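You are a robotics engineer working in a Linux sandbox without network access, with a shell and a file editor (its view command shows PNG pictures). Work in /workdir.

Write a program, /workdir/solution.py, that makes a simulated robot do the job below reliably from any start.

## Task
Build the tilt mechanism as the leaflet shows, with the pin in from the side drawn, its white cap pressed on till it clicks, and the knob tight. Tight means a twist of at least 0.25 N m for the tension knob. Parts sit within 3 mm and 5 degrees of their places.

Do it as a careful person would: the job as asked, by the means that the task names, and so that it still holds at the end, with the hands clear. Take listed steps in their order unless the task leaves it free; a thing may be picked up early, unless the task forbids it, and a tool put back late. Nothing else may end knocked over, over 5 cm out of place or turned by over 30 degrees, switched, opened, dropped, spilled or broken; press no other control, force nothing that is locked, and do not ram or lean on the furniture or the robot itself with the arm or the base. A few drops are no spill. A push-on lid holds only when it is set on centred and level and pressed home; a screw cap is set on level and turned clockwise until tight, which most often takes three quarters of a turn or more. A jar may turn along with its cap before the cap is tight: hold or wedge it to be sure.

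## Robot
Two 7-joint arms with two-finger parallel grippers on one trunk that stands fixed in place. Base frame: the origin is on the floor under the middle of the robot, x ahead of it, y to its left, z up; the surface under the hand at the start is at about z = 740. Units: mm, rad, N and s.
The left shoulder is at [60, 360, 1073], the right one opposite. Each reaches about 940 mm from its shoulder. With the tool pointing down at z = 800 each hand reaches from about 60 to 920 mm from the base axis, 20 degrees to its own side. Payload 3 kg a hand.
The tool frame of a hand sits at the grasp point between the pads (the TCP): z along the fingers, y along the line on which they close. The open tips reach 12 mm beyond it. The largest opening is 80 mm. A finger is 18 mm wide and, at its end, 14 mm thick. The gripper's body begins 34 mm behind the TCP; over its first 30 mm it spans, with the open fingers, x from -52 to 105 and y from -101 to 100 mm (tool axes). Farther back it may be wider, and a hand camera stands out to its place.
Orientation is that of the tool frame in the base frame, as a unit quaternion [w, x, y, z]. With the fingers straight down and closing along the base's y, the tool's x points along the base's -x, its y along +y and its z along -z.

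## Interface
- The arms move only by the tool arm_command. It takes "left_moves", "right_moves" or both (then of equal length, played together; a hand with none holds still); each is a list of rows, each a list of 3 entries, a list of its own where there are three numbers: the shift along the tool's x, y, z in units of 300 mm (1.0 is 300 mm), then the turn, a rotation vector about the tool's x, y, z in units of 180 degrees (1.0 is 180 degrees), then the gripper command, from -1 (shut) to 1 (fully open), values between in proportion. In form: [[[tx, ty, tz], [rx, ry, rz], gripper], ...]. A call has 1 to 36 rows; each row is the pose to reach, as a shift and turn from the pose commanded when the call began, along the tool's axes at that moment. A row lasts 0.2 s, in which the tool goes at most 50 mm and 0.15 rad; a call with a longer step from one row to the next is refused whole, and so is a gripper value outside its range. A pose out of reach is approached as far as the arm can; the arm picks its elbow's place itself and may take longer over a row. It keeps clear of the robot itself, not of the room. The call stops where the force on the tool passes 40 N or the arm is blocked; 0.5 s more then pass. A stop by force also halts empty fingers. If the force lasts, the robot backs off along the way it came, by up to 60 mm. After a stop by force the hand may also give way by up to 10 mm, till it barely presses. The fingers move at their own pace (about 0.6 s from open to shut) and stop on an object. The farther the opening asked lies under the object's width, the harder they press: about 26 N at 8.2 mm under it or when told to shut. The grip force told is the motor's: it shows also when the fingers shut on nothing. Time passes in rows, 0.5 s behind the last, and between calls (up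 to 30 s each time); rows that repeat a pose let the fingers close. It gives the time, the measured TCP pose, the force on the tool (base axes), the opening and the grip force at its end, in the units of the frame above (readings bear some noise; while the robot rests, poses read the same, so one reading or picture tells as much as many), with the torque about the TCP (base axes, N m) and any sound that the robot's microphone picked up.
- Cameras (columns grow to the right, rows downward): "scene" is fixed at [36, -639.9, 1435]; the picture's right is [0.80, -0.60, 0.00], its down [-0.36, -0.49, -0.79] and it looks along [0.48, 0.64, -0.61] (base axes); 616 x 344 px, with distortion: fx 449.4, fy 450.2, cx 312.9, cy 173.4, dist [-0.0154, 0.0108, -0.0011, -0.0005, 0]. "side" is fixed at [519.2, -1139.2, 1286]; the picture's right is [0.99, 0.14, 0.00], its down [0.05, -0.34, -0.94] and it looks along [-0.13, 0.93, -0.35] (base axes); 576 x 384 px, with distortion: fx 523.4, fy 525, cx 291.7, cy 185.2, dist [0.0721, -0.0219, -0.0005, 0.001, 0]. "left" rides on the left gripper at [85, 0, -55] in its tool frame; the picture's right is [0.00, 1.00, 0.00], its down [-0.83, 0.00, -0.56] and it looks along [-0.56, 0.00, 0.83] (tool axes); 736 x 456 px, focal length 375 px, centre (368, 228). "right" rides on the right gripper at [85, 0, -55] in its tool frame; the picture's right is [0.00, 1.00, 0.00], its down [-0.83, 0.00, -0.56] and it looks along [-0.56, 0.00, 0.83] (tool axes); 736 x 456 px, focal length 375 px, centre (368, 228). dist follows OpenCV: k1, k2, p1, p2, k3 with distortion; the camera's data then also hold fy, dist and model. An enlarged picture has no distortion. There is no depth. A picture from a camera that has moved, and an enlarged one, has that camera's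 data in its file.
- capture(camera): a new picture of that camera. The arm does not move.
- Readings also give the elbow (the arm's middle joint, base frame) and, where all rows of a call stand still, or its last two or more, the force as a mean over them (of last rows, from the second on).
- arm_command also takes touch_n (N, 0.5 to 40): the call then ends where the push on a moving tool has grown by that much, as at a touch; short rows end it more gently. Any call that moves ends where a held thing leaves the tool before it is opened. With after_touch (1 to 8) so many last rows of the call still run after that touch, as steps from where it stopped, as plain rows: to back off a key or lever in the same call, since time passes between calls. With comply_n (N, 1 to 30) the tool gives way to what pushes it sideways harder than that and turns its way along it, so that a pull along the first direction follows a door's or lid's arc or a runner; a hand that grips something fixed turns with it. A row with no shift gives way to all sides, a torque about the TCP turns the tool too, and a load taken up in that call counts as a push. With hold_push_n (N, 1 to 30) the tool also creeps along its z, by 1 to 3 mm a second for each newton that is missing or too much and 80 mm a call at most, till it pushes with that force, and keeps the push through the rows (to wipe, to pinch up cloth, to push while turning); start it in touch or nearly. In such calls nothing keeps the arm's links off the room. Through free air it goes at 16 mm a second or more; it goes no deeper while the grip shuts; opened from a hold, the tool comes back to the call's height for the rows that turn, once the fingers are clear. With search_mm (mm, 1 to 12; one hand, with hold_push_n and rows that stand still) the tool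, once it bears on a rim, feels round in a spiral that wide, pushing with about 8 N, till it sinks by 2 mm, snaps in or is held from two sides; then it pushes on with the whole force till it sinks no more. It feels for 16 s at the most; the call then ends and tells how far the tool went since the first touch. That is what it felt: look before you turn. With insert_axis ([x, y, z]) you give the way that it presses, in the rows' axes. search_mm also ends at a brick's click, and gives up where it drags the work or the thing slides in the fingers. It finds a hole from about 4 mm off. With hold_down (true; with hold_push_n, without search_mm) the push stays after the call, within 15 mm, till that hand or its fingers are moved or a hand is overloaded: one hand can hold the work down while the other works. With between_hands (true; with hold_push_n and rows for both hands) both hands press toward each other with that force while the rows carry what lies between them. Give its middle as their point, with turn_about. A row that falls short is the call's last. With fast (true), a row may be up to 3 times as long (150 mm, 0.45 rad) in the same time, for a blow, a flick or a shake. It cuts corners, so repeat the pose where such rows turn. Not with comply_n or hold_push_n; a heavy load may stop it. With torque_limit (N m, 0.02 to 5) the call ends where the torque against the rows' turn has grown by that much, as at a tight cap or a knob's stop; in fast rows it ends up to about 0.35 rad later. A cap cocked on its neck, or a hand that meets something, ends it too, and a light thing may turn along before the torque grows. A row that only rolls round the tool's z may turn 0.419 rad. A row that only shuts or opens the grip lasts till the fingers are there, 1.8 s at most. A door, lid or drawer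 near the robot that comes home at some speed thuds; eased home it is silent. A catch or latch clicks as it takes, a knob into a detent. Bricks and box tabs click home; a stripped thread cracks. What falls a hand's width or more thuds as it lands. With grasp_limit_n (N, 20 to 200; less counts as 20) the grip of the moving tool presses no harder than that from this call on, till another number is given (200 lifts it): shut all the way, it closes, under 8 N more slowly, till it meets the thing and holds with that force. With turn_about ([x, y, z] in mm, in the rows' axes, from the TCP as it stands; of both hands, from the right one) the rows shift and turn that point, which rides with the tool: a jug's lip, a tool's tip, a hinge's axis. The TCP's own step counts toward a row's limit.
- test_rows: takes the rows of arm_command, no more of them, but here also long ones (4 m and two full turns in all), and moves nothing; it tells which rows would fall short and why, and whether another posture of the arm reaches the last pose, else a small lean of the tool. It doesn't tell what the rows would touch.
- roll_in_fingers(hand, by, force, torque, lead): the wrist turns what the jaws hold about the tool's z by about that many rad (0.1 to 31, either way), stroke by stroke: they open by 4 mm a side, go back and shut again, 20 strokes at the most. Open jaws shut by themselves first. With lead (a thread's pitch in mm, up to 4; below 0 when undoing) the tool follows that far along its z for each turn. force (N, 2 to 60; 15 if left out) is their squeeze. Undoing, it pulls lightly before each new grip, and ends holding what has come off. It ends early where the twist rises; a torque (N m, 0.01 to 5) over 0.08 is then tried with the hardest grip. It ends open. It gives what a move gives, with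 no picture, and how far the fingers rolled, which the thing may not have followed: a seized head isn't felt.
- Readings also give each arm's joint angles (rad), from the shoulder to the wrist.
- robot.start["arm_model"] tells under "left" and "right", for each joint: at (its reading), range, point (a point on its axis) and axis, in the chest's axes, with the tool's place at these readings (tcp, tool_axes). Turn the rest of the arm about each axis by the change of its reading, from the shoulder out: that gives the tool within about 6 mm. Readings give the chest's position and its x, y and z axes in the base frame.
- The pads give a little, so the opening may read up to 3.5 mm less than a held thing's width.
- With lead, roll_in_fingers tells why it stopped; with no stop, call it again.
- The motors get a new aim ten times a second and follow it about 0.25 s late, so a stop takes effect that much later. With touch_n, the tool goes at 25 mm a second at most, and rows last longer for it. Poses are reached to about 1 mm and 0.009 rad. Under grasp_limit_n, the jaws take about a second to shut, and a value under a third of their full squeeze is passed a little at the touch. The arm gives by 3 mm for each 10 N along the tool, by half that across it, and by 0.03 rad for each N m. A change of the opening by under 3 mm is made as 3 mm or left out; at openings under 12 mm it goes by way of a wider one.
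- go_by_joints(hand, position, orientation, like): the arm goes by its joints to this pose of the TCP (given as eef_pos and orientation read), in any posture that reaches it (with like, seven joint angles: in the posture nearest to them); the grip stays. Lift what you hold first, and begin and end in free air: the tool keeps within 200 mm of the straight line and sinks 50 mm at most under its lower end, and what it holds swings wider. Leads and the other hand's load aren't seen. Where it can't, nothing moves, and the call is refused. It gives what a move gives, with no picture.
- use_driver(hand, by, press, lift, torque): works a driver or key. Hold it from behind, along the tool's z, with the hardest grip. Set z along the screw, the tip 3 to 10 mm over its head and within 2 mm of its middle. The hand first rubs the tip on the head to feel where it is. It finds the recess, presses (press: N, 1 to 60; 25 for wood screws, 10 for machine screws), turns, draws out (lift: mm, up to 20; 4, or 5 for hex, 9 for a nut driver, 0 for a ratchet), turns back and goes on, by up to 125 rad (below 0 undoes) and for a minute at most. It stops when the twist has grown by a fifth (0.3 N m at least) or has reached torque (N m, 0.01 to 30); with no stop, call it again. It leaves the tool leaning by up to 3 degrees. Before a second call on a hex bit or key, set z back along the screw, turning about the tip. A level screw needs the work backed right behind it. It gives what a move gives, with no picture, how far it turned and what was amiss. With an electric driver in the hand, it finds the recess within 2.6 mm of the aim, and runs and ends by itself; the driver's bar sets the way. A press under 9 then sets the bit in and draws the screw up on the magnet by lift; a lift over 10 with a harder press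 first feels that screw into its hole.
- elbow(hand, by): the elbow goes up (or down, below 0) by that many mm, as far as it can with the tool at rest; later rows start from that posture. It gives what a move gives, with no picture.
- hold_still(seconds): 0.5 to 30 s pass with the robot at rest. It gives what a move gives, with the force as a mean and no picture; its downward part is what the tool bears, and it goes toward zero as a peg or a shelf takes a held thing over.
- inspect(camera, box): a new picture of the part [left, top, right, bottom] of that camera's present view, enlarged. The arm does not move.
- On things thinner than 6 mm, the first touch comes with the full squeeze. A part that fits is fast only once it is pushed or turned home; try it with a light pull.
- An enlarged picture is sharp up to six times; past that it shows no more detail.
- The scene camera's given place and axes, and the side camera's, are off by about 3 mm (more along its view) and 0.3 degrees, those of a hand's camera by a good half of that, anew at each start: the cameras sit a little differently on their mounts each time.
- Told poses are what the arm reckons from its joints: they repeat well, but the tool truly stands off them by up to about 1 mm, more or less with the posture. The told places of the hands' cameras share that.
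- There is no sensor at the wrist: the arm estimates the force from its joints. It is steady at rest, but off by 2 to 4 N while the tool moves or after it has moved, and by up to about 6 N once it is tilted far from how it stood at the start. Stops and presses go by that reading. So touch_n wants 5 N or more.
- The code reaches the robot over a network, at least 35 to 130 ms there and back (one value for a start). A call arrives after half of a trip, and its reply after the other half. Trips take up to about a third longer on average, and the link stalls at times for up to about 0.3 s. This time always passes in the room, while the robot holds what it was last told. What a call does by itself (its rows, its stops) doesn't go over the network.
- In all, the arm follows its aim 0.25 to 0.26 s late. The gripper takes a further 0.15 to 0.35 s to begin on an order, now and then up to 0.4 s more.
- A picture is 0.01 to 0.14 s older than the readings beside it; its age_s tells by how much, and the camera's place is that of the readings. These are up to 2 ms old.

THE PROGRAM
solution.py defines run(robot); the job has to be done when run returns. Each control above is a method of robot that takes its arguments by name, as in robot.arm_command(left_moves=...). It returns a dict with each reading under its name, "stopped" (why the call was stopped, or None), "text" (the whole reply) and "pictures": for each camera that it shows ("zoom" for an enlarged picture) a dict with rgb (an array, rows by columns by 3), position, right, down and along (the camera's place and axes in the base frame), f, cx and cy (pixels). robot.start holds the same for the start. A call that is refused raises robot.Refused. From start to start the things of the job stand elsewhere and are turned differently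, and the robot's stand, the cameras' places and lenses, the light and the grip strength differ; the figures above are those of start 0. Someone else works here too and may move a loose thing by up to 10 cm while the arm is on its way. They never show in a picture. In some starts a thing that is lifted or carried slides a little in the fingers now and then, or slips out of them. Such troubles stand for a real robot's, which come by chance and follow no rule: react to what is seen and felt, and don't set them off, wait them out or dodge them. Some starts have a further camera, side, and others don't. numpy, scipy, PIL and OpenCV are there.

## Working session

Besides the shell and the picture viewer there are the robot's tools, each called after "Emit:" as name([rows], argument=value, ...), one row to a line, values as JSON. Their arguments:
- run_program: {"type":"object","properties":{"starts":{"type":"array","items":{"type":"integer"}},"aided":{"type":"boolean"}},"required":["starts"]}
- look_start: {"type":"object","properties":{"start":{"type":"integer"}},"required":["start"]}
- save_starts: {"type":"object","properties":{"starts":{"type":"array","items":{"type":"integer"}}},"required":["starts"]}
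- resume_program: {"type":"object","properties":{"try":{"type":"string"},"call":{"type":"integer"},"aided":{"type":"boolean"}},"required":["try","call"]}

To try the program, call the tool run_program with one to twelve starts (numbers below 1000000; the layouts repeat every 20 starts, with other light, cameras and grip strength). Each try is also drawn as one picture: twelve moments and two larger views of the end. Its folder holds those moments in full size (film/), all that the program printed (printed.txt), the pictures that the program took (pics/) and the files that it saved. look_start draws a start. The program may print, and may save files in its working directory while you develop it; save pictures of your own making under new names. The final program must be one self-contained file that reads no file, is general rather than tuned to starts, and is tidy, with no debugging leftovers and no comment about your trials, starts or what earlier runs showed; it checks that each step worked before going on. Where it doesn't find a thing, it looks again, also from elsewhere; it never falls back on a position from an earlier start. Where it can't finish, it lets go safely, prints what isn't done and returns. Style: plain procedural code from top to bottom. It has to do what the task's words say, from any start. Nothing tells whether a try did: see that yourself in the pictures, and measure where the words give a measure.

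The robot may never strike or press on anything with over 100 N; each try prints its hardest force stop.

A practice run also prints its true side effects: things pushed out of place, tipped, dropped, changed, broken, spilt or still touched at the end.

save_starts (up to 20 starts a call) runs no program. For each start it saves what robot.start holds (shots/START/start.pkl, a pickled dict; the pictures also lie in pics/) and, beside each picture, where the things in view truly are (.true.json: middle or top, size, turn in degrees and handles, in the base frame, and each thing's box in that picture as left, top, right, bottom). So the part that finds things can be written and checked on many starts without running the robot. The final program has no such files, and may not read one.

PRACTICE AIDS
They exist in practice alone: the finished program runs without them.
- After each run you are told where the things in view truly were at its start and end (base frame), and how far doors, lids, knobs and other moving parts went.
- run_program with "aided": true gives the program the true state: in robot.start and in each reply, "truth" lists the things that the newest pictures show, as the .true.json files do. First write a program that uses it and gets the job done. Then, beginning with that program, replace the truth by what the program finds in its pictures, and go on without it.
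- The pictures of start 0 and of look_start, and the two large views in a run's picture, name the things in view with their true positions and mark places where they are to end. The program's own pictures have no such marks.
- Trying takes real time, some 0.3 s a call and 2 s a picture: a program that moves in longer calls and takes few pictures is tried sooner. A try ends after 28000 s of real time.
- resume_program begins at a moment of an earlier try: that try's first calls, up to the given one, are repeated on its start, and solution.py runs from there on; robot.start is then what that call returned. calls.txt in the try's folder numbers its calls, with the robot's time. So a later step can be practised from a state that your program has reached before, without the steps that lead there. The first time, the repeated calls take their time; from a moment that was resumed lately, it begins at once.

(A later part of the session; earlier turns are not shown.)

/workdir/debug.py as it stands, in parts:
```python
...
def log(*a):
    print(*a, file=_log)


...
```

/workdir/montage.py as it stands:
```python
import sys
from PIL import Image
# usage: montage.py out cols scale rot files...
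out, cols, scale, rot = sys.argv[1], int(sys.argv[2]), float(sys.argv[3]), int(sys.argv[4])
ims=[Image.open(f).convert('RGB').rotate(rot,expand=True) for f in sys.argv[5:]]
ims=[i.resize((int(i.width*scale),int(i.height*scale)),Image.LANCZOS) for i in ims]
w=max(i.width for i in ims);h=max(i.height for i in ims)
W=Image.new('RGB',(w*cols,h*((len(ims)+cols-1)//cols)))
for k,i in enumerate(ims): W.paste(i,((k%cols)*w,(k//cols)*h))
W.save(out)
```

Emit:
run_program(starts=[455,451,440,447,452,459], aided=true)

```text
start 455: the program ran to its end; ended at 601 s after 511 calls; force stops 0; side effects: none; picture: runs/050_start455/film.png
truly, at the start (base frame, mm): seat plate middle [609.0, -100.0, 790.0], turned -89.0 degrees; rubber stop middle [481.0, 329.0, 745.0], turned 54.0 degrees; rubber stop middle [711.0, 336.0, 745.0], turned -24.0 degrees; rocker housing middle [433.0, 207.0, 770.0], turned -24.0 degrees; pivot pin middle [545.0, 352.0, 770.0], turned 0.0 degrees; spring cup middle [428.0, -301.0, 745.0], turned 161.0 degrees; tilt spring middle [396.0, -156.0, 760.0], turned -42.0 degrees; spring cover middle [680.0, -251.0, 753.0], turned 26.0 degrees; pin cap middle [457.0, -140.0, 769.0], turned 180.0 degrees; tension knob middle [506.0, -296.0, 754.0], turned 176.0 degrees; leaflet middle [875.0, 73.0, 873.0], turned -103.0 degrees
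truly, at the end (base frame, mm): seat plate middle [595.0, 8.0, 791.0], turned -90.0 degrees; rubber stop middle [674.0, 9.0, 752.0], turned 23.0 degrees; rubber stop middle [529.0, 9.0, 752.0], turned -56.0 degrees; rocker housing middle [602.0, 9.0, 787.0], turned -89.0 degrees; pivot pin middle [595.0, 9.0, 770.0], turned 0.0 degrees; spring cup middle [645.0, 8.0, 790.0], turned -168.0 degrees; tilt spring middle [646.0, 8.0, 808.0], turned -32.0 degrees; spring cover middle [645.0, 8.0, 817.0], turned 41.0 degrees; pin cap middle [595.0, -31.0, 770.0], turned -180.0 degrees; tension knob middle [645.0, 9.0, 850.0], turned -150.0 degrees; leaflet middle [875.0, 73.0, 873.0], turned -103.0 degrees
INJECT moved=5,20,-15 moved=6,15,15 moved=7,-18,10 moved=8,20,-12 moved=9,10,22 moved=10,-15,-15 noturn
the pin: the plate is not where it was
the pin: the pin does not slide to its place
the pin: the pin does not slide to its place
the pin: the pin has shifted in the fingers
the cup: the plate is not where it was
the spring: the plate is not where it was
the cover: the plate is not where it was
the knob: the plate is not where it was

start 451: the program ran to its end; ended at 581 s after 466 calls; force stops 0; side effects: none; picture: runs/050_start451/film.png
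truly, at the start (base frame, mm): seat plate middle [470.0, 71.0, 791.0], turned 173.0 degrees; rubber stop middle [392.0, 242.0, 745.0], turned -30.0 degrees; rubber stop middle [580.0, 250.0, 745.0], turned 60.0 degrees; rocker housing middle [521.0, 332.0, 770.0], turned 179.0 degrees; pivot pin middle [444.0, 352.0, 770.0], turned 0.0 degrees; spring cup middle [491.0, -358.0, 745.0], turned -104.0 degrees; tilt spring middle [663.0, -323.0, 760.0], turned -157.0 degrees; spring cover middle [330.0, -59.0, 753.0], turned 133.0 degrees; pin cap middle [357.0, -140.0, 769.0], turned 180.0 degrees; tension knob middle [485.0, -206.0, 754.0], turned -140.0 degrees; leaflet middle [739.0, 57.0, 873.0], turned -88.0 degrees; masking tape middle [825.0, -390.0, 752.0], turned -90.0 degrees
truly, at the end (base frame, mm): seat plate middle [491.0, 14.0, 791.0], turned -90.0 degrees; rubber stop middle [425.0, 15.0, 752.0], turned -60.0 degrees; rubber stop middle [570.0, 15.0, 752.0], turned 90.0 degrees; rocker housing middle [497.0, 15.0, 787.0], turned -90.0 degrees; pivot pin middle [491.0, 16.0, 770.0], turned 0.0 degrees; spring cup middle [542.0, 15.0, 790.0], turned -74.0 degrees; tilt spring middle [541.0, 15.0, 808.0], turned -149.0 degrees; spring cover middle [542.0, 14.0, 817.0], turned 133.0 degrees; pin cap middle [491.0, -25.0, 770.0], turned -180.0 degrees; tension knob middle [541.0, 15.0, 850.0], turned -150.0 degrees; leaflet middle [739.0, 57.0, 873.0], turned -88.0 degrees; folding rule middle [845.0, 460.0, 757.0], turned -80.0 degrees
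INJECT moved=5,20,-15 moved=6,-25,15 moved=7,28,10 moved=8,-20,-22 moved=9,10,-32 moved=10,25,-15 noturn
the pin: the plate is not where it was
the pin: the pin does not slide to its place
the pin: the left hand was stopped: stopped in row 1 (left hand): the force on the tool changed by as much as was asked; the commanded pose now lies on the row's line, as far along as the tool got
the cup: the plate is not where it was
the spring: the plate is not where it was
the cover: the plate is not where it was
the knob: the plate is not where it was

start 440: the program ran to its end; ended at 666 s after 610 calls; force stops 0; side effects: none; picture: runs/050_start440/film.png
truly, at the start (base frame, mm): seat plate middle [492.0, 1.0, 791.0], turned -99.0 degrees; rubber stop middle [307.0, -68.0, 745.0], turned 96.0 degrees; rubber stop middle [265.0, 106.0, 745.0], turned 160.0 degrees; rocker housing middle [405.0, 204.0, 770.0], turned 107.0 degrees; pivot pin middle [444.0, 352.0, 770.0], turned 0.0 degrees; spring cup middle [405.0, -213.0, 745.0], turned 73.0 degrees; tilt spring middle [482.0, -213.0, 760.0], turned 103.0 degrees; spring cover middle [559.0, -184.0, 753.0], turned -147.0 degrees; pin cap middle [357.0, -140.0, 769.0], turned 180.0 degrees; tension knob middle [453.0, -303.0, 754.0], turned 151.0 degrees; leaflet middle [733.0, 52.0, 873.0], turned -90.0 degrees; folding rule middle [845.0, 460.0, 757.0], turned -80.0 degrees
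truly, at the end (base frame, mm): seat plate middle [496.0, -17.0, 791.0], turned -85.0 degrees; rubber stop middle [430.0, -22.0, 752.0], turned -31.0 degrees; rubber stop middle [425.0, -77.0, 752.0], turned 128.0 degrees; rocker housing middle [502.0, -15.0, 787.0], turned -85.0 degrees; pivot pin middle [495.0, -16.0, 770.0], turned 5.0 degrees; spring cup middle [405.0, -213.0, 745.0], turned 73.0 degrees; tilt spring middle [482.0, -213.0, 760.0], turned 103.0 degrees; spring cover middle [559.0, -184.0, 753.0], turned -147.0 degrees; pin cap middle [499.0, -56.0, 770.0], turned -175.0 degrees; tension knob middle [453.0, -303.0, 754.0], turned 151.0 degrees; masking tape middle [825.0, -390.0, 752.0], turned -90.0 degrees; folding rule middle [845.0, 460.0, 757.0], turned -80.0 degrees
INJECT moved=2,-60,-30 moved=3,-40,30 moved=4,40,-50 moved=5,-30,-30 stop=7
the first rubber stop: the stop has slipped out of the fingers
the first rubber stop: the plate is not where it was
the second rubber stop: the plate is not where it was
the second rubber stop: the stop has slipped out of the fingers
the housing: the plate is not where it was
the housing: the housing has shifted in the fingers
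the housing: the housing has slipped out of the fingers
the housing: the housing has slipped out of the fingers
the left hand was stopped: stopped in row 1 (left hand): the held thing left the tool; the commanded pose is now the measured one
the pin: the plate is not where it was
the pin: the pin does not slide to its place
the pin: the pin does not slide to its place
the pin: the pin does not slide to its place
The tilt mechanism is built.

start 447: the program ran to its end; ended at 377 s after 305 calls; force stops 1, the hardest at 40 N; side effects: none; picture: runs/050_start447/film.png
truly, at the start (base frame, mm): seat plate middle [707.0, 149.0, 791.0], turned 75.0 degrees; rubber stop middle [704.0, 441.0, 745.0], turned -51.0 degrees; rubber stop middle [487.0, 124.0, 745.0], turned -116.0 degrees; rocker housing middle [543.0, 406.0, 770.0], turned 32.0 degrees; pivot pin middle [644.0, 452.0, 770.0], turned 0.0 degrees; spring cup middle [630.0, -291.0, 745.0], turned -117.0 degrees; tilt spring middle [568.0, -117.0, 760.0], turned -108.0 degrees; spring cover middle [774.0, -59.0, 753.0], turned -67.0 degrees; pin cap middle [557.0, -40.0, 769.0], turned 180.0 degrees; tension knob middle [677.0, -128.0, 754.0], turned 69.0 degrees
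truly, at the end (base frame, mm): seat plate middle [623.0, 89.0, 791.0], turned -90.0 degrees; rubber stop middle [557.0, 89.0, 752.0], turned -178.0 degrees; rubber stop middle [702.0, 89.0, 752.0], turned -103.0 degrees; rocker housing middle [628.0, 89.0, 787.0], turned -90.0 degrees; pivot pin middle [623.0, 90.0, 770.0], turned 0.0 degrees; spring cup middle [630.0, -291.0, 745.0], turned -117.0 degrees; tilt spring middle [568.0, -117.0, 760.0], turned -108.0 degrees; spring cover middle [774.0, -59.0, 753.0], turned -67.0 degrees; pin cap middle [623.0, 49.0, 770.0], turned 180.0 degrees; tension knob middle [677.0, -128.0, 754.0], turned 69.0 degrees
INJECT moved=2,-50,20 moved=3,60,-30 moved=4,-20,70 moved=5,30,30 stop=7
placing the plate: the left hand was stopped on its way: stopped in row 14 (left hand): the force on the tool passed its limit at 40 N (the readings are from after the stop); the commanded pose is now the measured one
the first rubber stop: the stop has slipped out of the fingers
the second rubber stop: the stop has slipped out of the fingers
the housing: the plate is not where it was
the pin: the plate is not where it was
The tilt mechanism is built.

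start 452: the program ran to its end; ended at 294 s after 249 calls; force stops 1, the hardest at 40 N; side effects: none; picture: runs/050_start452/film.png
truly, at the start (base frame, mm): seat plate middle [697.0, 101.0, 791.0], turned 1.0 degrees; rubber stop middle [472.0, 401.0, 745.0], turned 23.0 degrees; rubber stop middle [437.0, 8.0, 745.0], turned 161.0 degrees; rocker housing middle [493.0, 275.0, 770.0], turned -66.0 degrees; pivot pin middle [594.0, 402.0, 770.0], turned 0.0 degrees; spring cup middle [651.0, -347.0, 745.0], turned -85.0 degrees; tilt spring middle [432.0, -101.0, 760.0], turned 161.0 degrees; spring cover middle [746.0, -124.0, 753.0], turned -99.0 degrees; pin cap middle [507.0, -90.0, 769.0], turned 180.0 degrees; tension knob middle [545.0, -178.0, 754.0], turned 4.0 degrees
truly, at the end (base frame, mm): seat plate middle [609.0, 72.0, 791.0], turned -90.0 degrees; rubber stop middle [688.0, 72.0, 752.0], turned 71.0 degrees; rubber stop middle [543.0, 72.0, 752.0], turned 179.0 degrees; rocker housing middle [616.0, 72.0, 787.0], turned -90.0 degrees; pivot pin middle [594.0, 402.0, 770.0], turned 0.0 degrees; spring cup middle [651.0, -347.0, 745.0], turned -85.0 degrees; tilt spring middle [432.0, -101.0, 760.0], turned 161.0 degrees; spring cover middle [746.0, -124.0, 753.0], turned -99.0 degrees; pin cap middle [507.0, -90.0, 769.0], turned 180.0 degrees; tension knob middle [545.0, -178.0, 754.0], turned 4.0 degrees
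INJECT plate*2 moved=4,-40,0 housing*2*0.9*0.5 stop=5
placing the plate: the right hand was stopped on its way: stopped in row 3 (right hand): the force on the tool passed its limit at 40 N (the readings are from after the stop); the commanded pose is now the measured one
The tilt mechanism is built.

start 459: the program ran to its end; ended at 427 s after 324 calls; force stops 0; side effects: none; picture: runs/050_start459/film.png
truly, at the start (base frame, mm): seat plate middle [655.0, 209.0, 791.0], turned -136.0 degrees; rubber stop middle [746.0, 504.0, 745.0], turned -25.0 degrees; rubber stop middle [705.0, 394.0, 745.0], turned 30.0 degrees; rocker housing middle [473.0, 226.0, 770.0], turned 174.0 degrees; pivot pin middle [595.0, 452.0, 770.0], turned 0.0 degrees; spring cup middle [523.0, -158.0, 745.0], turned 123.0 degrees; tilt spring middle [591.0, -65.0, 760.0], turned -50.0 degrees; spring cover middle [754.0, -216.0, 753.0], turned 17.0 degrees; pin cap middle [507.0, -40.0, 769.0], turned 180.0 degrees; tension knob middle [656.0, -66.0, 754.0], turned 3.0 degrees
truly, at the end (base frame, mm): seat plate middle [620.0, 99.0, 791.0], turned -84.0 degrees; rubber stop middle [555.0, 92.0, 752.0], turned -53.0 degrees; rubber stop middle [698.0, 107.0, 752.0], turned 96.0 degrees; rocker housing middle [627.0, 100.0, 787.0], turned -84.0 degrees; pivot pin middle [595.0, 452.0, 770.0], turned 0.0 degrees; spring cup middle [523.0, -158.0, 745.0], turned 123.0 degrees; tilt spring middle [591.0, -65.0, 760.0], turned -50.0 degrees; spring cover middle [754.0, -216.0, 753.0], turned 17.0 degrees; pin cap middle [507.0, -40.0, 769.0], turned 180.0 degrees; tension knob middle [656.0, -66.0, 754.0], turned 3.0 degrees
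INJECT plate*2 moved=4,30,-20 housing*2*1*0.6 stop=5
the second rubber stop: the stop has slipped out of the fingers
the housing: the housing has slipped out of the fingers
the housing: the housing has slipped out of the fingers
The tilt mechanism is built.
```

```bash
cd /workdir && sed -n '/PRETEND/,$p' runs/050_start451/log.txt | grep -v "grasp_limit" | sed -n '8,44p' | cut -c1-175 | sed 's/  */ /g'; echo; sed -n '/===== the second/,/===== the housing/p' runs/050_start440/log.txt | grep -v "^      \[" | grep -v " 0\.[0-3][0-9] " | cut -c1-130 | sed 's/  */ /g'
```

```text
 see 044 l pin 0.81 at [445.01 381.38 770.57] yaw -90.0 moved [-0.2 -0.1 0.53 -0. -0. -0.04] head 0.86/161
 [136 t=158] l 3 [445. 395.4 774.8] yaw -90 F [0.6 1. 0.1] Mz 0.04 o 22.0 g 0.0 q [-0.11 0.3 0.01 -2.55] Ey 378 {'touch_n': 8} 
 [139 t=161] l 1 [444.5 395. 793.8] yaw -90 F [-0.7 1. 1.2] Mz 0.04 o 17.2 g 19.8 q [-0.09 0.23 -0.01 -2.49] Ey 375 
 [140 t=162] l 1 [444.4 395.1 799.7] yaw -90 F [-0.9 0.5 0.8] Mz 0.05 o 17.2 g 20.2 q [-0.09 0.21 -0.02 -2.47] Ey 375 
 [141 t=165] l 12 [510.3 155.1 776.3] yaw -90 F [-1.3 4.1 1.1] Mz -0.01 o 17.2 g 19.7 q [ 0.28 0.45 0.16 -2.01] Ey 289 
 see 045 l plate 0.26 at [510.49 26.33 747.34] yaw 0.6 moved [ 0.95 1.18 3.49 -0.02 -0.27 0.68] 
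 see 046 l plate 0.29 at [514.78 39.05 745.35] yaw 0.8 moved [ 5.22 13.91 1.49 0.13 -0.13 0.89] 
 see 047 l plate 0.61 0.64/44 0.61/74 0.52/80 at [509.52 258.69 747.52] yaw 7.7 moved [ 0.55 87.05 7.52 -1.14 -4.83 7.67] 
 see 048 l plate 0.00 0.00/0 0.00/0 at [509.62 273.14 758.31] yaw 7.7 moved [-0. -0. 0. 0. 0. -0.] 
!!!!! SETBACK the plate is not where it was
 [149 t=172] l 8 [ 510.3 155.2 1059.9] yaw -90 F [-0.3 1. 0.2] Mz 0.05 o 17.2 g 20.0 q [ 0.3 -0.19 0.04 -1.47] Ey 351 
 [149 t=172] r 8 [ 538.9 -338.8 1059.8] yaw 0 F [-1.2 0.8 -0.6] Mz -0.12 o 80.1 g 0.1 q [ 0.6 -0.23 -0.54 0.15] Ey -395 
 [150 t=176] l 14 [ 620.8 189.5 1060.1] yaw -0 F [-0.3 -0.6 0.1] Mz 0.0 o 17.2 g 19.5 q [0.2 0.38 0.08 0.26] Ey 316 
 [150 t=176] r 14 [ 619.7 -189.7 1059.8] yaw -0 F [-0.4 0. 0.2] Mz -0.16 o 80.1 g 0.0 q [ 0.62 0.4 -0.43 0.15] Ey -277 
 see 049 l plate 0.92 0.92/1026 0.68/1056 at [489.89 39.02 743.65] yaw -0.3 moved [ 5.03 1.33 0.65 -0.45 -0.47 -176.34] 
 see 050 l cup 0.31 0.31/167 0.24/343 up [-0. 0. -1.] at [842.57 572.32 751.32] yaw -0.0 moved [ 2.57 -1.68 11.32 179.91 -0. -0. ] 
 [155 t=180] r 5 [ 540.1 -339. 1049.5] yaw 0 F [-0.3 1.5 1.1] Mz -0.09 o 80.1 g 0.1 q [ 0.57 -0.2 -0.51 0.13] Ey -390 
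 [156 t=184] l 14 [498.7 168.5 783.5] yaw -84 F [ 1.2 -0.6 0.8] Mz 0.04 o 17.2 g 20.4 q [-0.23 0.47 0.56 -1.31] Ey 365 
 [157 t=184] l 1 [491. 166.5 778.9] yaw -90 F [-0.2 0.2 0.4] Mz 0.05 o 17.2 g 19.5 q [-0.35 0.52 0.66 -1.43] Ey 387 
 [158 t=186] l 5 [491.6 166.8 949.7] yaw -90 F [0.7 1.3 0.9] Mz 0.05 o 17.2 g 20.1 q [-0.85 -0.17 1.22 -1.78] Ey 289 
 [159 t=189] l go_by_joints [490.7 166.9 949.8] yaw -90 F [ 1. -1.9 0.6] Mz 0.28 o 17.2 g 19.8 q [ 0.27 -0.07 0.1 -1.64] Ey 336 
 [160 t=191] l 9 [490.6 166.8 776.3] yaw -90 F [-0.9 0.6 2. ] Mz 0.26 o 17.2 g 19.9 q [ 0.29 0.41 0.16 -2.11] Ey 290 
 see 051 l plate 0.91 at [489.31 39.68 743.79] yaw -0.2 moved [-0.58 0.66 0.15 -0.09 -0.16 0.1 ] 
 see 052 l pin 0.77 at [490.27 154.97 773.9 ] yaw -90.8 moved [-2. -0.28 1.31 0. -0.15 -0.5 ] [ 0.51 115.29 30.1 -0.07 -0.28 -90.58] 
 [163 t=192] l 1 [490.3 156.7 774.3] yaw -90 F [-0.7 1.7 1.9] Mz 0.04 o 17.2 g 19.7 q [ 0.3 0.43 0.16 -2.09] Ey 286 {'touch_n': 12} 
 [164 t=194] l 2 [489.9 153.6 773.9] yaw -90 F [-0.7 -0.1 0.5] Mz 0.07 o 17.2 g 20.0 q [ 0.3 0.43 0.17 -2.08] Ey 285 {'touch_n': 9} stopped in row 2 (left hand): the 
 see 053 l plate 0.90 at [489.68 37.79 743.69] yaw -0.3 moved [ 0.38 -1.89 -0.1 -0.08 -0.15 -0.06] 
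 [166 t=195] l 2 [490.6 166.5 776.6] yaw -90 F [-1. -1.6 -0.5] Mz 0.1 o 17.2 g 20.0 q [ 0.28 0.41 0.16 -2.1 ] Ey 291 
 see 054 l plate 0.92 at [489.46 37.75 743.85] yaw -0.2 moved [-0.23 -0.04 0.16 -0.12 -0.18 0.06] 
 see 055 l pin 0.74 at [490.6 155.18 774.26] yaw -90.9 moved [-0.51 0.28 0.08 -0. 0.01 -0.31] [ 0.66 117.43 30.41 -0.11 -0.13 -90.66] 
 [169 t=196] l 1 [489.7 154.5 773.9] yaw -89 F [-0.2 0.6 0.5] Mz 0.11 o 17.2 g 19.5 q [ 0.31 0.43 0.16 -2.06] Ey 285 {'touch_n': 12} 
 [170 t=198] l 2 [489.7 150.7 773.6] yaw -89 F [-0.6 -0.9 -0.5] Mz 0.1 o 17.2 g 20.0 q [ 0.31 0.43 0.16 -2.04] Ey 283 {'touch_n': 9} stopped in row 2 (left hand): the f
 see 056 l plate 0.91 at [489.81 35.57 743.9 ] yaw -0.3 moved [ 0.37 -2.18 0.05 -0.08 -0.15 -0.04] 
 [172 t=199] l 2 [490.3 166.6 776.7] yaw -90 F [ 0.3 -0.6 -0.3] Mz -0.03 o 17.2 g 19.9 q [ 0.28 0.41 0.17 -2.1 ] Ey 291 
 see 057 l plate 0.90 at [489.86 35.39 743.97] yaw -0.2 moved [ 0.05 -0.18 0.07 -0.11 -0.18 0.05] 
 see 058 l pin 0.75 at [490.71 155.14 774.72] yaw -90.7 moved [ 0.14 0.4 0.39 -0. -0.16 0.13] [ 0.39 119.75 30.75 0.14 -0.38 -90.48] 
 [175 t=200] l 1 [490.6 152.5 773.5] yaw -89 F [0.6 0.5 1.7] Mz 0.17 o 17.2 g 20.0 q [ 0.3 0.43 0.18 -2.07] Ey 285 {'touch_n': 12} 

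===== the second rubber stop after call 129
 plan stop right ready cost 3.22 [297.67 103.79 739.59] up [0. 0. 1.] gap 20.0 w 24 [-0.01 -0. 5. ] tilt -0.00 last None
 plan stop right ready cost 1.42 [297.67 102.99 739.9 ] up [0. 0. 1.] gap 20.0 w 24 [-0.01 -0. 5. ] tilt -0.00 last None
 see 050 r stop 0.98 at [297.46 102.98 739.7 ] yaw 0.0 moved [-0.2 -0.01 -0.2 -0.08 -0.04 0. ] 
!!!!! SETBACK the plate is not where it was
!!!!! SETBACK the stop has slipped out of the fingers
 see 060 l stop 0.94 at [567.92 40.94 746.06] yaw 0.0 moved [ 0.92 3.94 3.06 -0.07 -0.09 0. ] 
 see 063 l stop 0.91 at [567.73 40.57 746.96] yaw 0.0 moved [-0.18 -0.37 0.9 -0. -0.05 -0. ] [77.57 -0.17 4.6 -0. -0
 see 065 l plate 0.88 at [488.75 40.06 743.06] yaw -0.2 moved [-1.4 -0.87 0.7 -0.13 -0.15 -0.02] 
##### PRETEND MOVED [40.0, -50.0]
===== the housing after call 193
```

```bash
cd /workdir && cat > t42.py <<'E'
import re,glob,sys
import numpy as np
for f in sorted(sum((glob.glob(f'runs/{p}*/log.txt') for p in sys.argv[1:]),[])):
    L=open(f).read()
    if '===== the pin' not in L: continue
    L=L[L.index('===== the pin'):]; L=L[:L.index('===== the cap')] if '===== the cap' in L else L
    out=[];pz=None;first=None
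    for l in L.split('\n'):
        v=[np.array(x.split(),float) for x in re.findall(r'\[([-\d\. e]+)\]',l)]
        if ' plate 0.' in l and 'see' in l: pz=v[-2][2]
        elif ' pin 0.' in l and 'see' in l:
            if len(v)==3 and len(v[2])==6 and v[2][1]>90: out.append('P%.1f m(%.1f %.1f %.1f|%.1f %.1f)'%(pz,*v[1][:3],*v[1][4:]))
            elif not out and len(v)==2: first=v[0][2]
    n=len(re.findall(r"touch_n': 9",L))
    print(f.split('/')[1][:3]+'_'+f.split('/')[1][9:],'cradle z',first,'pushes',n,' '.join(out[:3]))
E
python t42.py 047 049 050 046
```

```text
046_357 cradle z 769.49 pushes 4 P743.0 m(-0.1 0.4 0.2|0.2 -0.3)
046_367 cradle z 770.76 pushes 4 P743.7 m(-0.1 -0.2 -0.3|0.0 -0.0)
046_409 cradle z 769.44 pushes 4 P742.3 m(0.6 0.8 0.5|-0.2 -1.0)
046_413 cradle z 770.5 pushes 4 P743.7 m(0.5 -0.2 0.3|0.2 0.9)
046_416 cradle z 769.71 pushes 4 P743.5 m(0.6 0.5 -0.1|1.2 -0.9) P743.4 m(0.3 0.7 0.0|0.1 -0.0)
046_418 cradle z 769.38 pushes 4 P742.2 m(0.4 0.6 -0.0|-0.1 -0.9) P742.3 m(-0.1 0.2 -0.2|0.1 0.1)
047_432 cradle z 770.65 pushes 4 P743.9 m(0.6 -0.3 0.1|-0.1 1.0)
047_433 cradle z 769.68 pushes 4 P743.3 m(0.2 0.8 0.3|0.0 -0.6) P743.0 m(0.2 -0.0 -0.5|0.1 0.1)
047_434 cradle z 770.14 pushes 4 P744.6 m(0.2 -0.1 0.9|-0.3 -0.1) P744.3 m(-0.3 0.0 -0.2|-0.8 -0.4)
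047_435 cradle z 749.06 pushes 4 P743.0 m(-0.4 -0.6 -0.6|-0.2 0.1)
047_436 cradle z 769.76 pushes 4 P742.8 m(0.2 -0.7 -0.1|-1.4 0.4) P742.6 m(0.1 0.1 -0.4|0.1 0.0)
047_437 cradle z 770.02 pushes 4 P743.2 m(0.1 -0.3 -0.3|-0.1 0.9) P742.9 m(0.1 -0.0 -0.5|0.1 -0.0)
047_438 cradle z 770.14 pushes 4 P743.2 m(0.5 0.8 -0.0|-1.2 -1.2)
047_439 cradle z 769.69 pushes 4 P742.8 m(0.4 0.0 0.2|0.1 -0.4)
047_441 cradle z 770.38 pushes 4 P743.8 m(0.3 0.8 -0.3|-0.3 -0.4)
047_442 cradle z 770.08 pushes 4 P743.6 m(0.2 0.9 0.4|0.1 -1.1) P743.3 m(-0.5 -0.2 -0.6|0.0 -0.0)
047_443 cradle z 769.46 pushes 4 P742.2 m(0.3 0.0 -0.3|0.2 0.2) P742.4 m(-0.6 0.6 0.2|-0.1 0.1)
049_444 cradle z 769.6 pushes 4 P742.4 m(0.0 1.1 -0.2|0.5 -0.7)
049_446 cradle z 770.28 pushes 4 P743.7 m(0.5 0.8 -0.2|0.2 -0.7)
049_449 cradle z 769.68 pushes 4 P743.0 m(0.3 0.5 -0.3|0.0 -0.7) P743.1 m(0.0 0.3 0.5|0.1 -0.0)
049_451 cradle z 770.25 pushes 4 P743.5 m(-6.7 -0.0 -0.6|1.9 -0.5) P743.5 m(-6.9 -0.0 -0.7|2.5 -0.4) P743.5 m(-0.0 0.0 0.0|-0.0 0.0)
049_453 cradle z 770.63 pushes 4 P743.9 m(0.2 0.1 0.1|0.3 0.9)
049_455 cradle z 766.8 pushes 0 
050_440 cradle z 769.87 pushes 23 P743.3 m(-2.9 -0.4 1.4|0.6 1.1) P743.4 m(-0.2 -0.1 0.3|-1.5 0.0) P743.5 m(-0.4 0.0 0.5|-0.7 -0.3)
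050_447 cradle z 770.16 pushes 4 P743.3 m(0.3 -0.1 -0.3|4.7 0.9) P743.3 m(0.4 -0.3 -0.8|6.7 0.1) P743.3 m(0.1 0.0 0.0|0.0 0.0)
050_451 cradle z 770.57 pushes 15 P743.8 m(-2.0 -0.3 1.3|-0.1 -0.5) P743.9 m(-0.5 0.3 0.1|0.0 -0.3) P744.0 m(0.1 0.4 0.4|-0.2 0.1)
050_455 cradle z 770.46 pushes 17 P744.3 m(-1.9 0.6 1.5|3.0 1.1) P743.5 m(0.8 -0.3 -0.2|0.3 -0.1) P743.7 m(-0.9 0.7 0.1|-0.1 -0.3)
```

```bash
cd /workdir && sed -n '/PRETEND/,/===== the cap/p' runs/050_start451/log.txt | grep "pin 0\|touch_n': 9\|SETBACK" | sed -E "s/F \[.*(touch_n.*stopped).*/STOP/; s/F \[.*//; s/  */ /g; s/yaw -?[0-9.]+ //" | cut -c1-130 | tail -32; python montage.py /tmp/m.jpg 2 0.8 0 runs/050_start451/fit_044.jpg runs/050_start451/fit_052.jpg runs/050_start451/fit_058.jpg runs/047_start441/fit_0$(grep -A14 "===== the pin" runs/047_start441/log.txt >/dev/null; sed -n '/===== the pin/,$p' runs/047_start441/log.txt | grep "see .* pin" | sed -n 3p | awk '{print substr($2,2)}').jpg
```

```text
 see 064 l pin 0.74 at [490.93 155.45 775.12] moved [ 0.02 0.14 0.04 0. -0. -0.01] [ 0.37 121.9 31.16 0.26 -0.32 -90.41] 
 [191 t=212] l 2 [489.6 145.9 774.3] STOP
 see 067 l pin 0.74 at [490.93 155.36 775.72] moved [ 0.08 0.02 -0.45 -0. 0.7 0.11] [ 0.24 123.73 31.97 0.29 0.36 -90.3 ] 
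 see 069 l pin 0.73 at [491.46 145.81 772.05] moved [-0.06 -0.06 0.57 -0. -0.3 0.04] [ 0.72 114.4 28.11 -0.32 -0.01 -90.28] 
 [202 t=219] l 2 [490.2 143.7 772.4] STOP
!!!!! SETBACK the pin does not slide to its place
 see 072 l pin 0.72 at [491.7 146.88 772.09] moved [-0.68 0.13 0.03 -0. -1.39 -0.49] [ 0.83 117.6 28.3 -1.41 -1.22 -90.76] 
 [210 t=226] l 2 [490.5 141.5 773.7] STOP
 see 075 l pin 0.69 at [492.28 147.34 771.83] moved [-0.34 -0.14 0.21 -0. -0.74 -0.22] [ 0.9 119.81 28.13 -1.75 -1.53 -90.78] 
!!!!! SETBACK the left hand was stopped: stopped in row 1 (left hand): the force on the tool changed by as much as was asked; the 
 see 078 l pin 0.70 at [491.83 140.84 774.06] moved [-0.64 -0.05 0.11 -0. 0.18 -0.17] [ 0.23 114.06 30.05 -0.39 -0.16 -90.38] 
 [225 t=237] l 2 [490.9 137.7 773.1] STOP
 see 081 l pin 0.66 at [492.05 141.8 774.3 ] moved [-0.47 0.12 0.14 -0. -0.08 -0.01] [ 0.13 117.07 30.33 -0.45 -0.22 -90.3 ] 
 [234 t=243] l 2 [492. 136. 773.7] STOP
 see 084 l pin 0.69 at [491.78 141.79 773.86] moved [-0.18 -0.06 0.1 -0. -0.89 0.65] [ -0.57 119.65 30.03 -1.01 -0.66 -89.84] 
 [240 t=247] l 2 [493.4 132.6 773.5] STOP
 see 087 l pin 0.72 at [491. 141.94 773.41] moved [-0.45 0.52 0.26 -0. -0.52 0.63] [ -1.47 122.85 29.48 -1.29 -1.18 -89.25] 
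 [246 t=251] l 2 [490.1 130. 773.1] STOP
 see 090 l pin 0.65 at [491.11 142.13 773.55] moved [-0.39 -0.05 0.01 0. -0.7 0.48] [ -1.76 126.02 29.5 -1.56 -1.37 -89. ] 
 see 092 l pin 0.56 at [492.35 129.48 771.2 ] moved [ 0.49 -0.53 -0.08 -0. 0.39 -0.73] [ -0.18 113.32 27.32 0.13 0.52 -90.63] 
 see 093 l pin 0.92 0.92/115 0.92/115 0.92/115 up [-0.24 -0.01 0.97] at [492.31 127.45 767.39] moved [ 2.52 -0.53 -3.89 -0.09 14. 
 see 094 l pin 0.94 up [-0.24 -0.01 0.97] at [492.22 127.42 767.37] moved [ 0.03 -0.09 -0.02 -0. 0.05 -0.4 ] [ -0.29 111.26 23.49 
 see 096 l pin 0.95 at [492.43 130.32 771.59] moved [-0.02 -0.24 -0.19 0. -0.2 -0.36] [ -0.12 114.14 27.81 -0.08 -0.07 -90.06] 
 [262 t=262] l 2 [492.4 116.9 775.3] 
 [264 t=264] l 3 [492.8 87.6 775.3] 
 [266 t=266] l 3 [492.6 64. 775.2] 
 [268 t=267] l 1 [492.4 59.5 775.5] 
 see 104 l pin 0.94 at [492.4 44.63 771.02] moved [ 0.02 0.54 -0.54 0. 0.24 0.12] [ 0.54 29.98 27.16 0.19 0.19 -89.88] head 0.94/1
!!!!! SETBACK the plate is not where it was
!!!!! SETBACK the plate is not where it was
!!!!! SETBACK the plate is not where it was
!!!!! SETBACK the plate is not where it was
```

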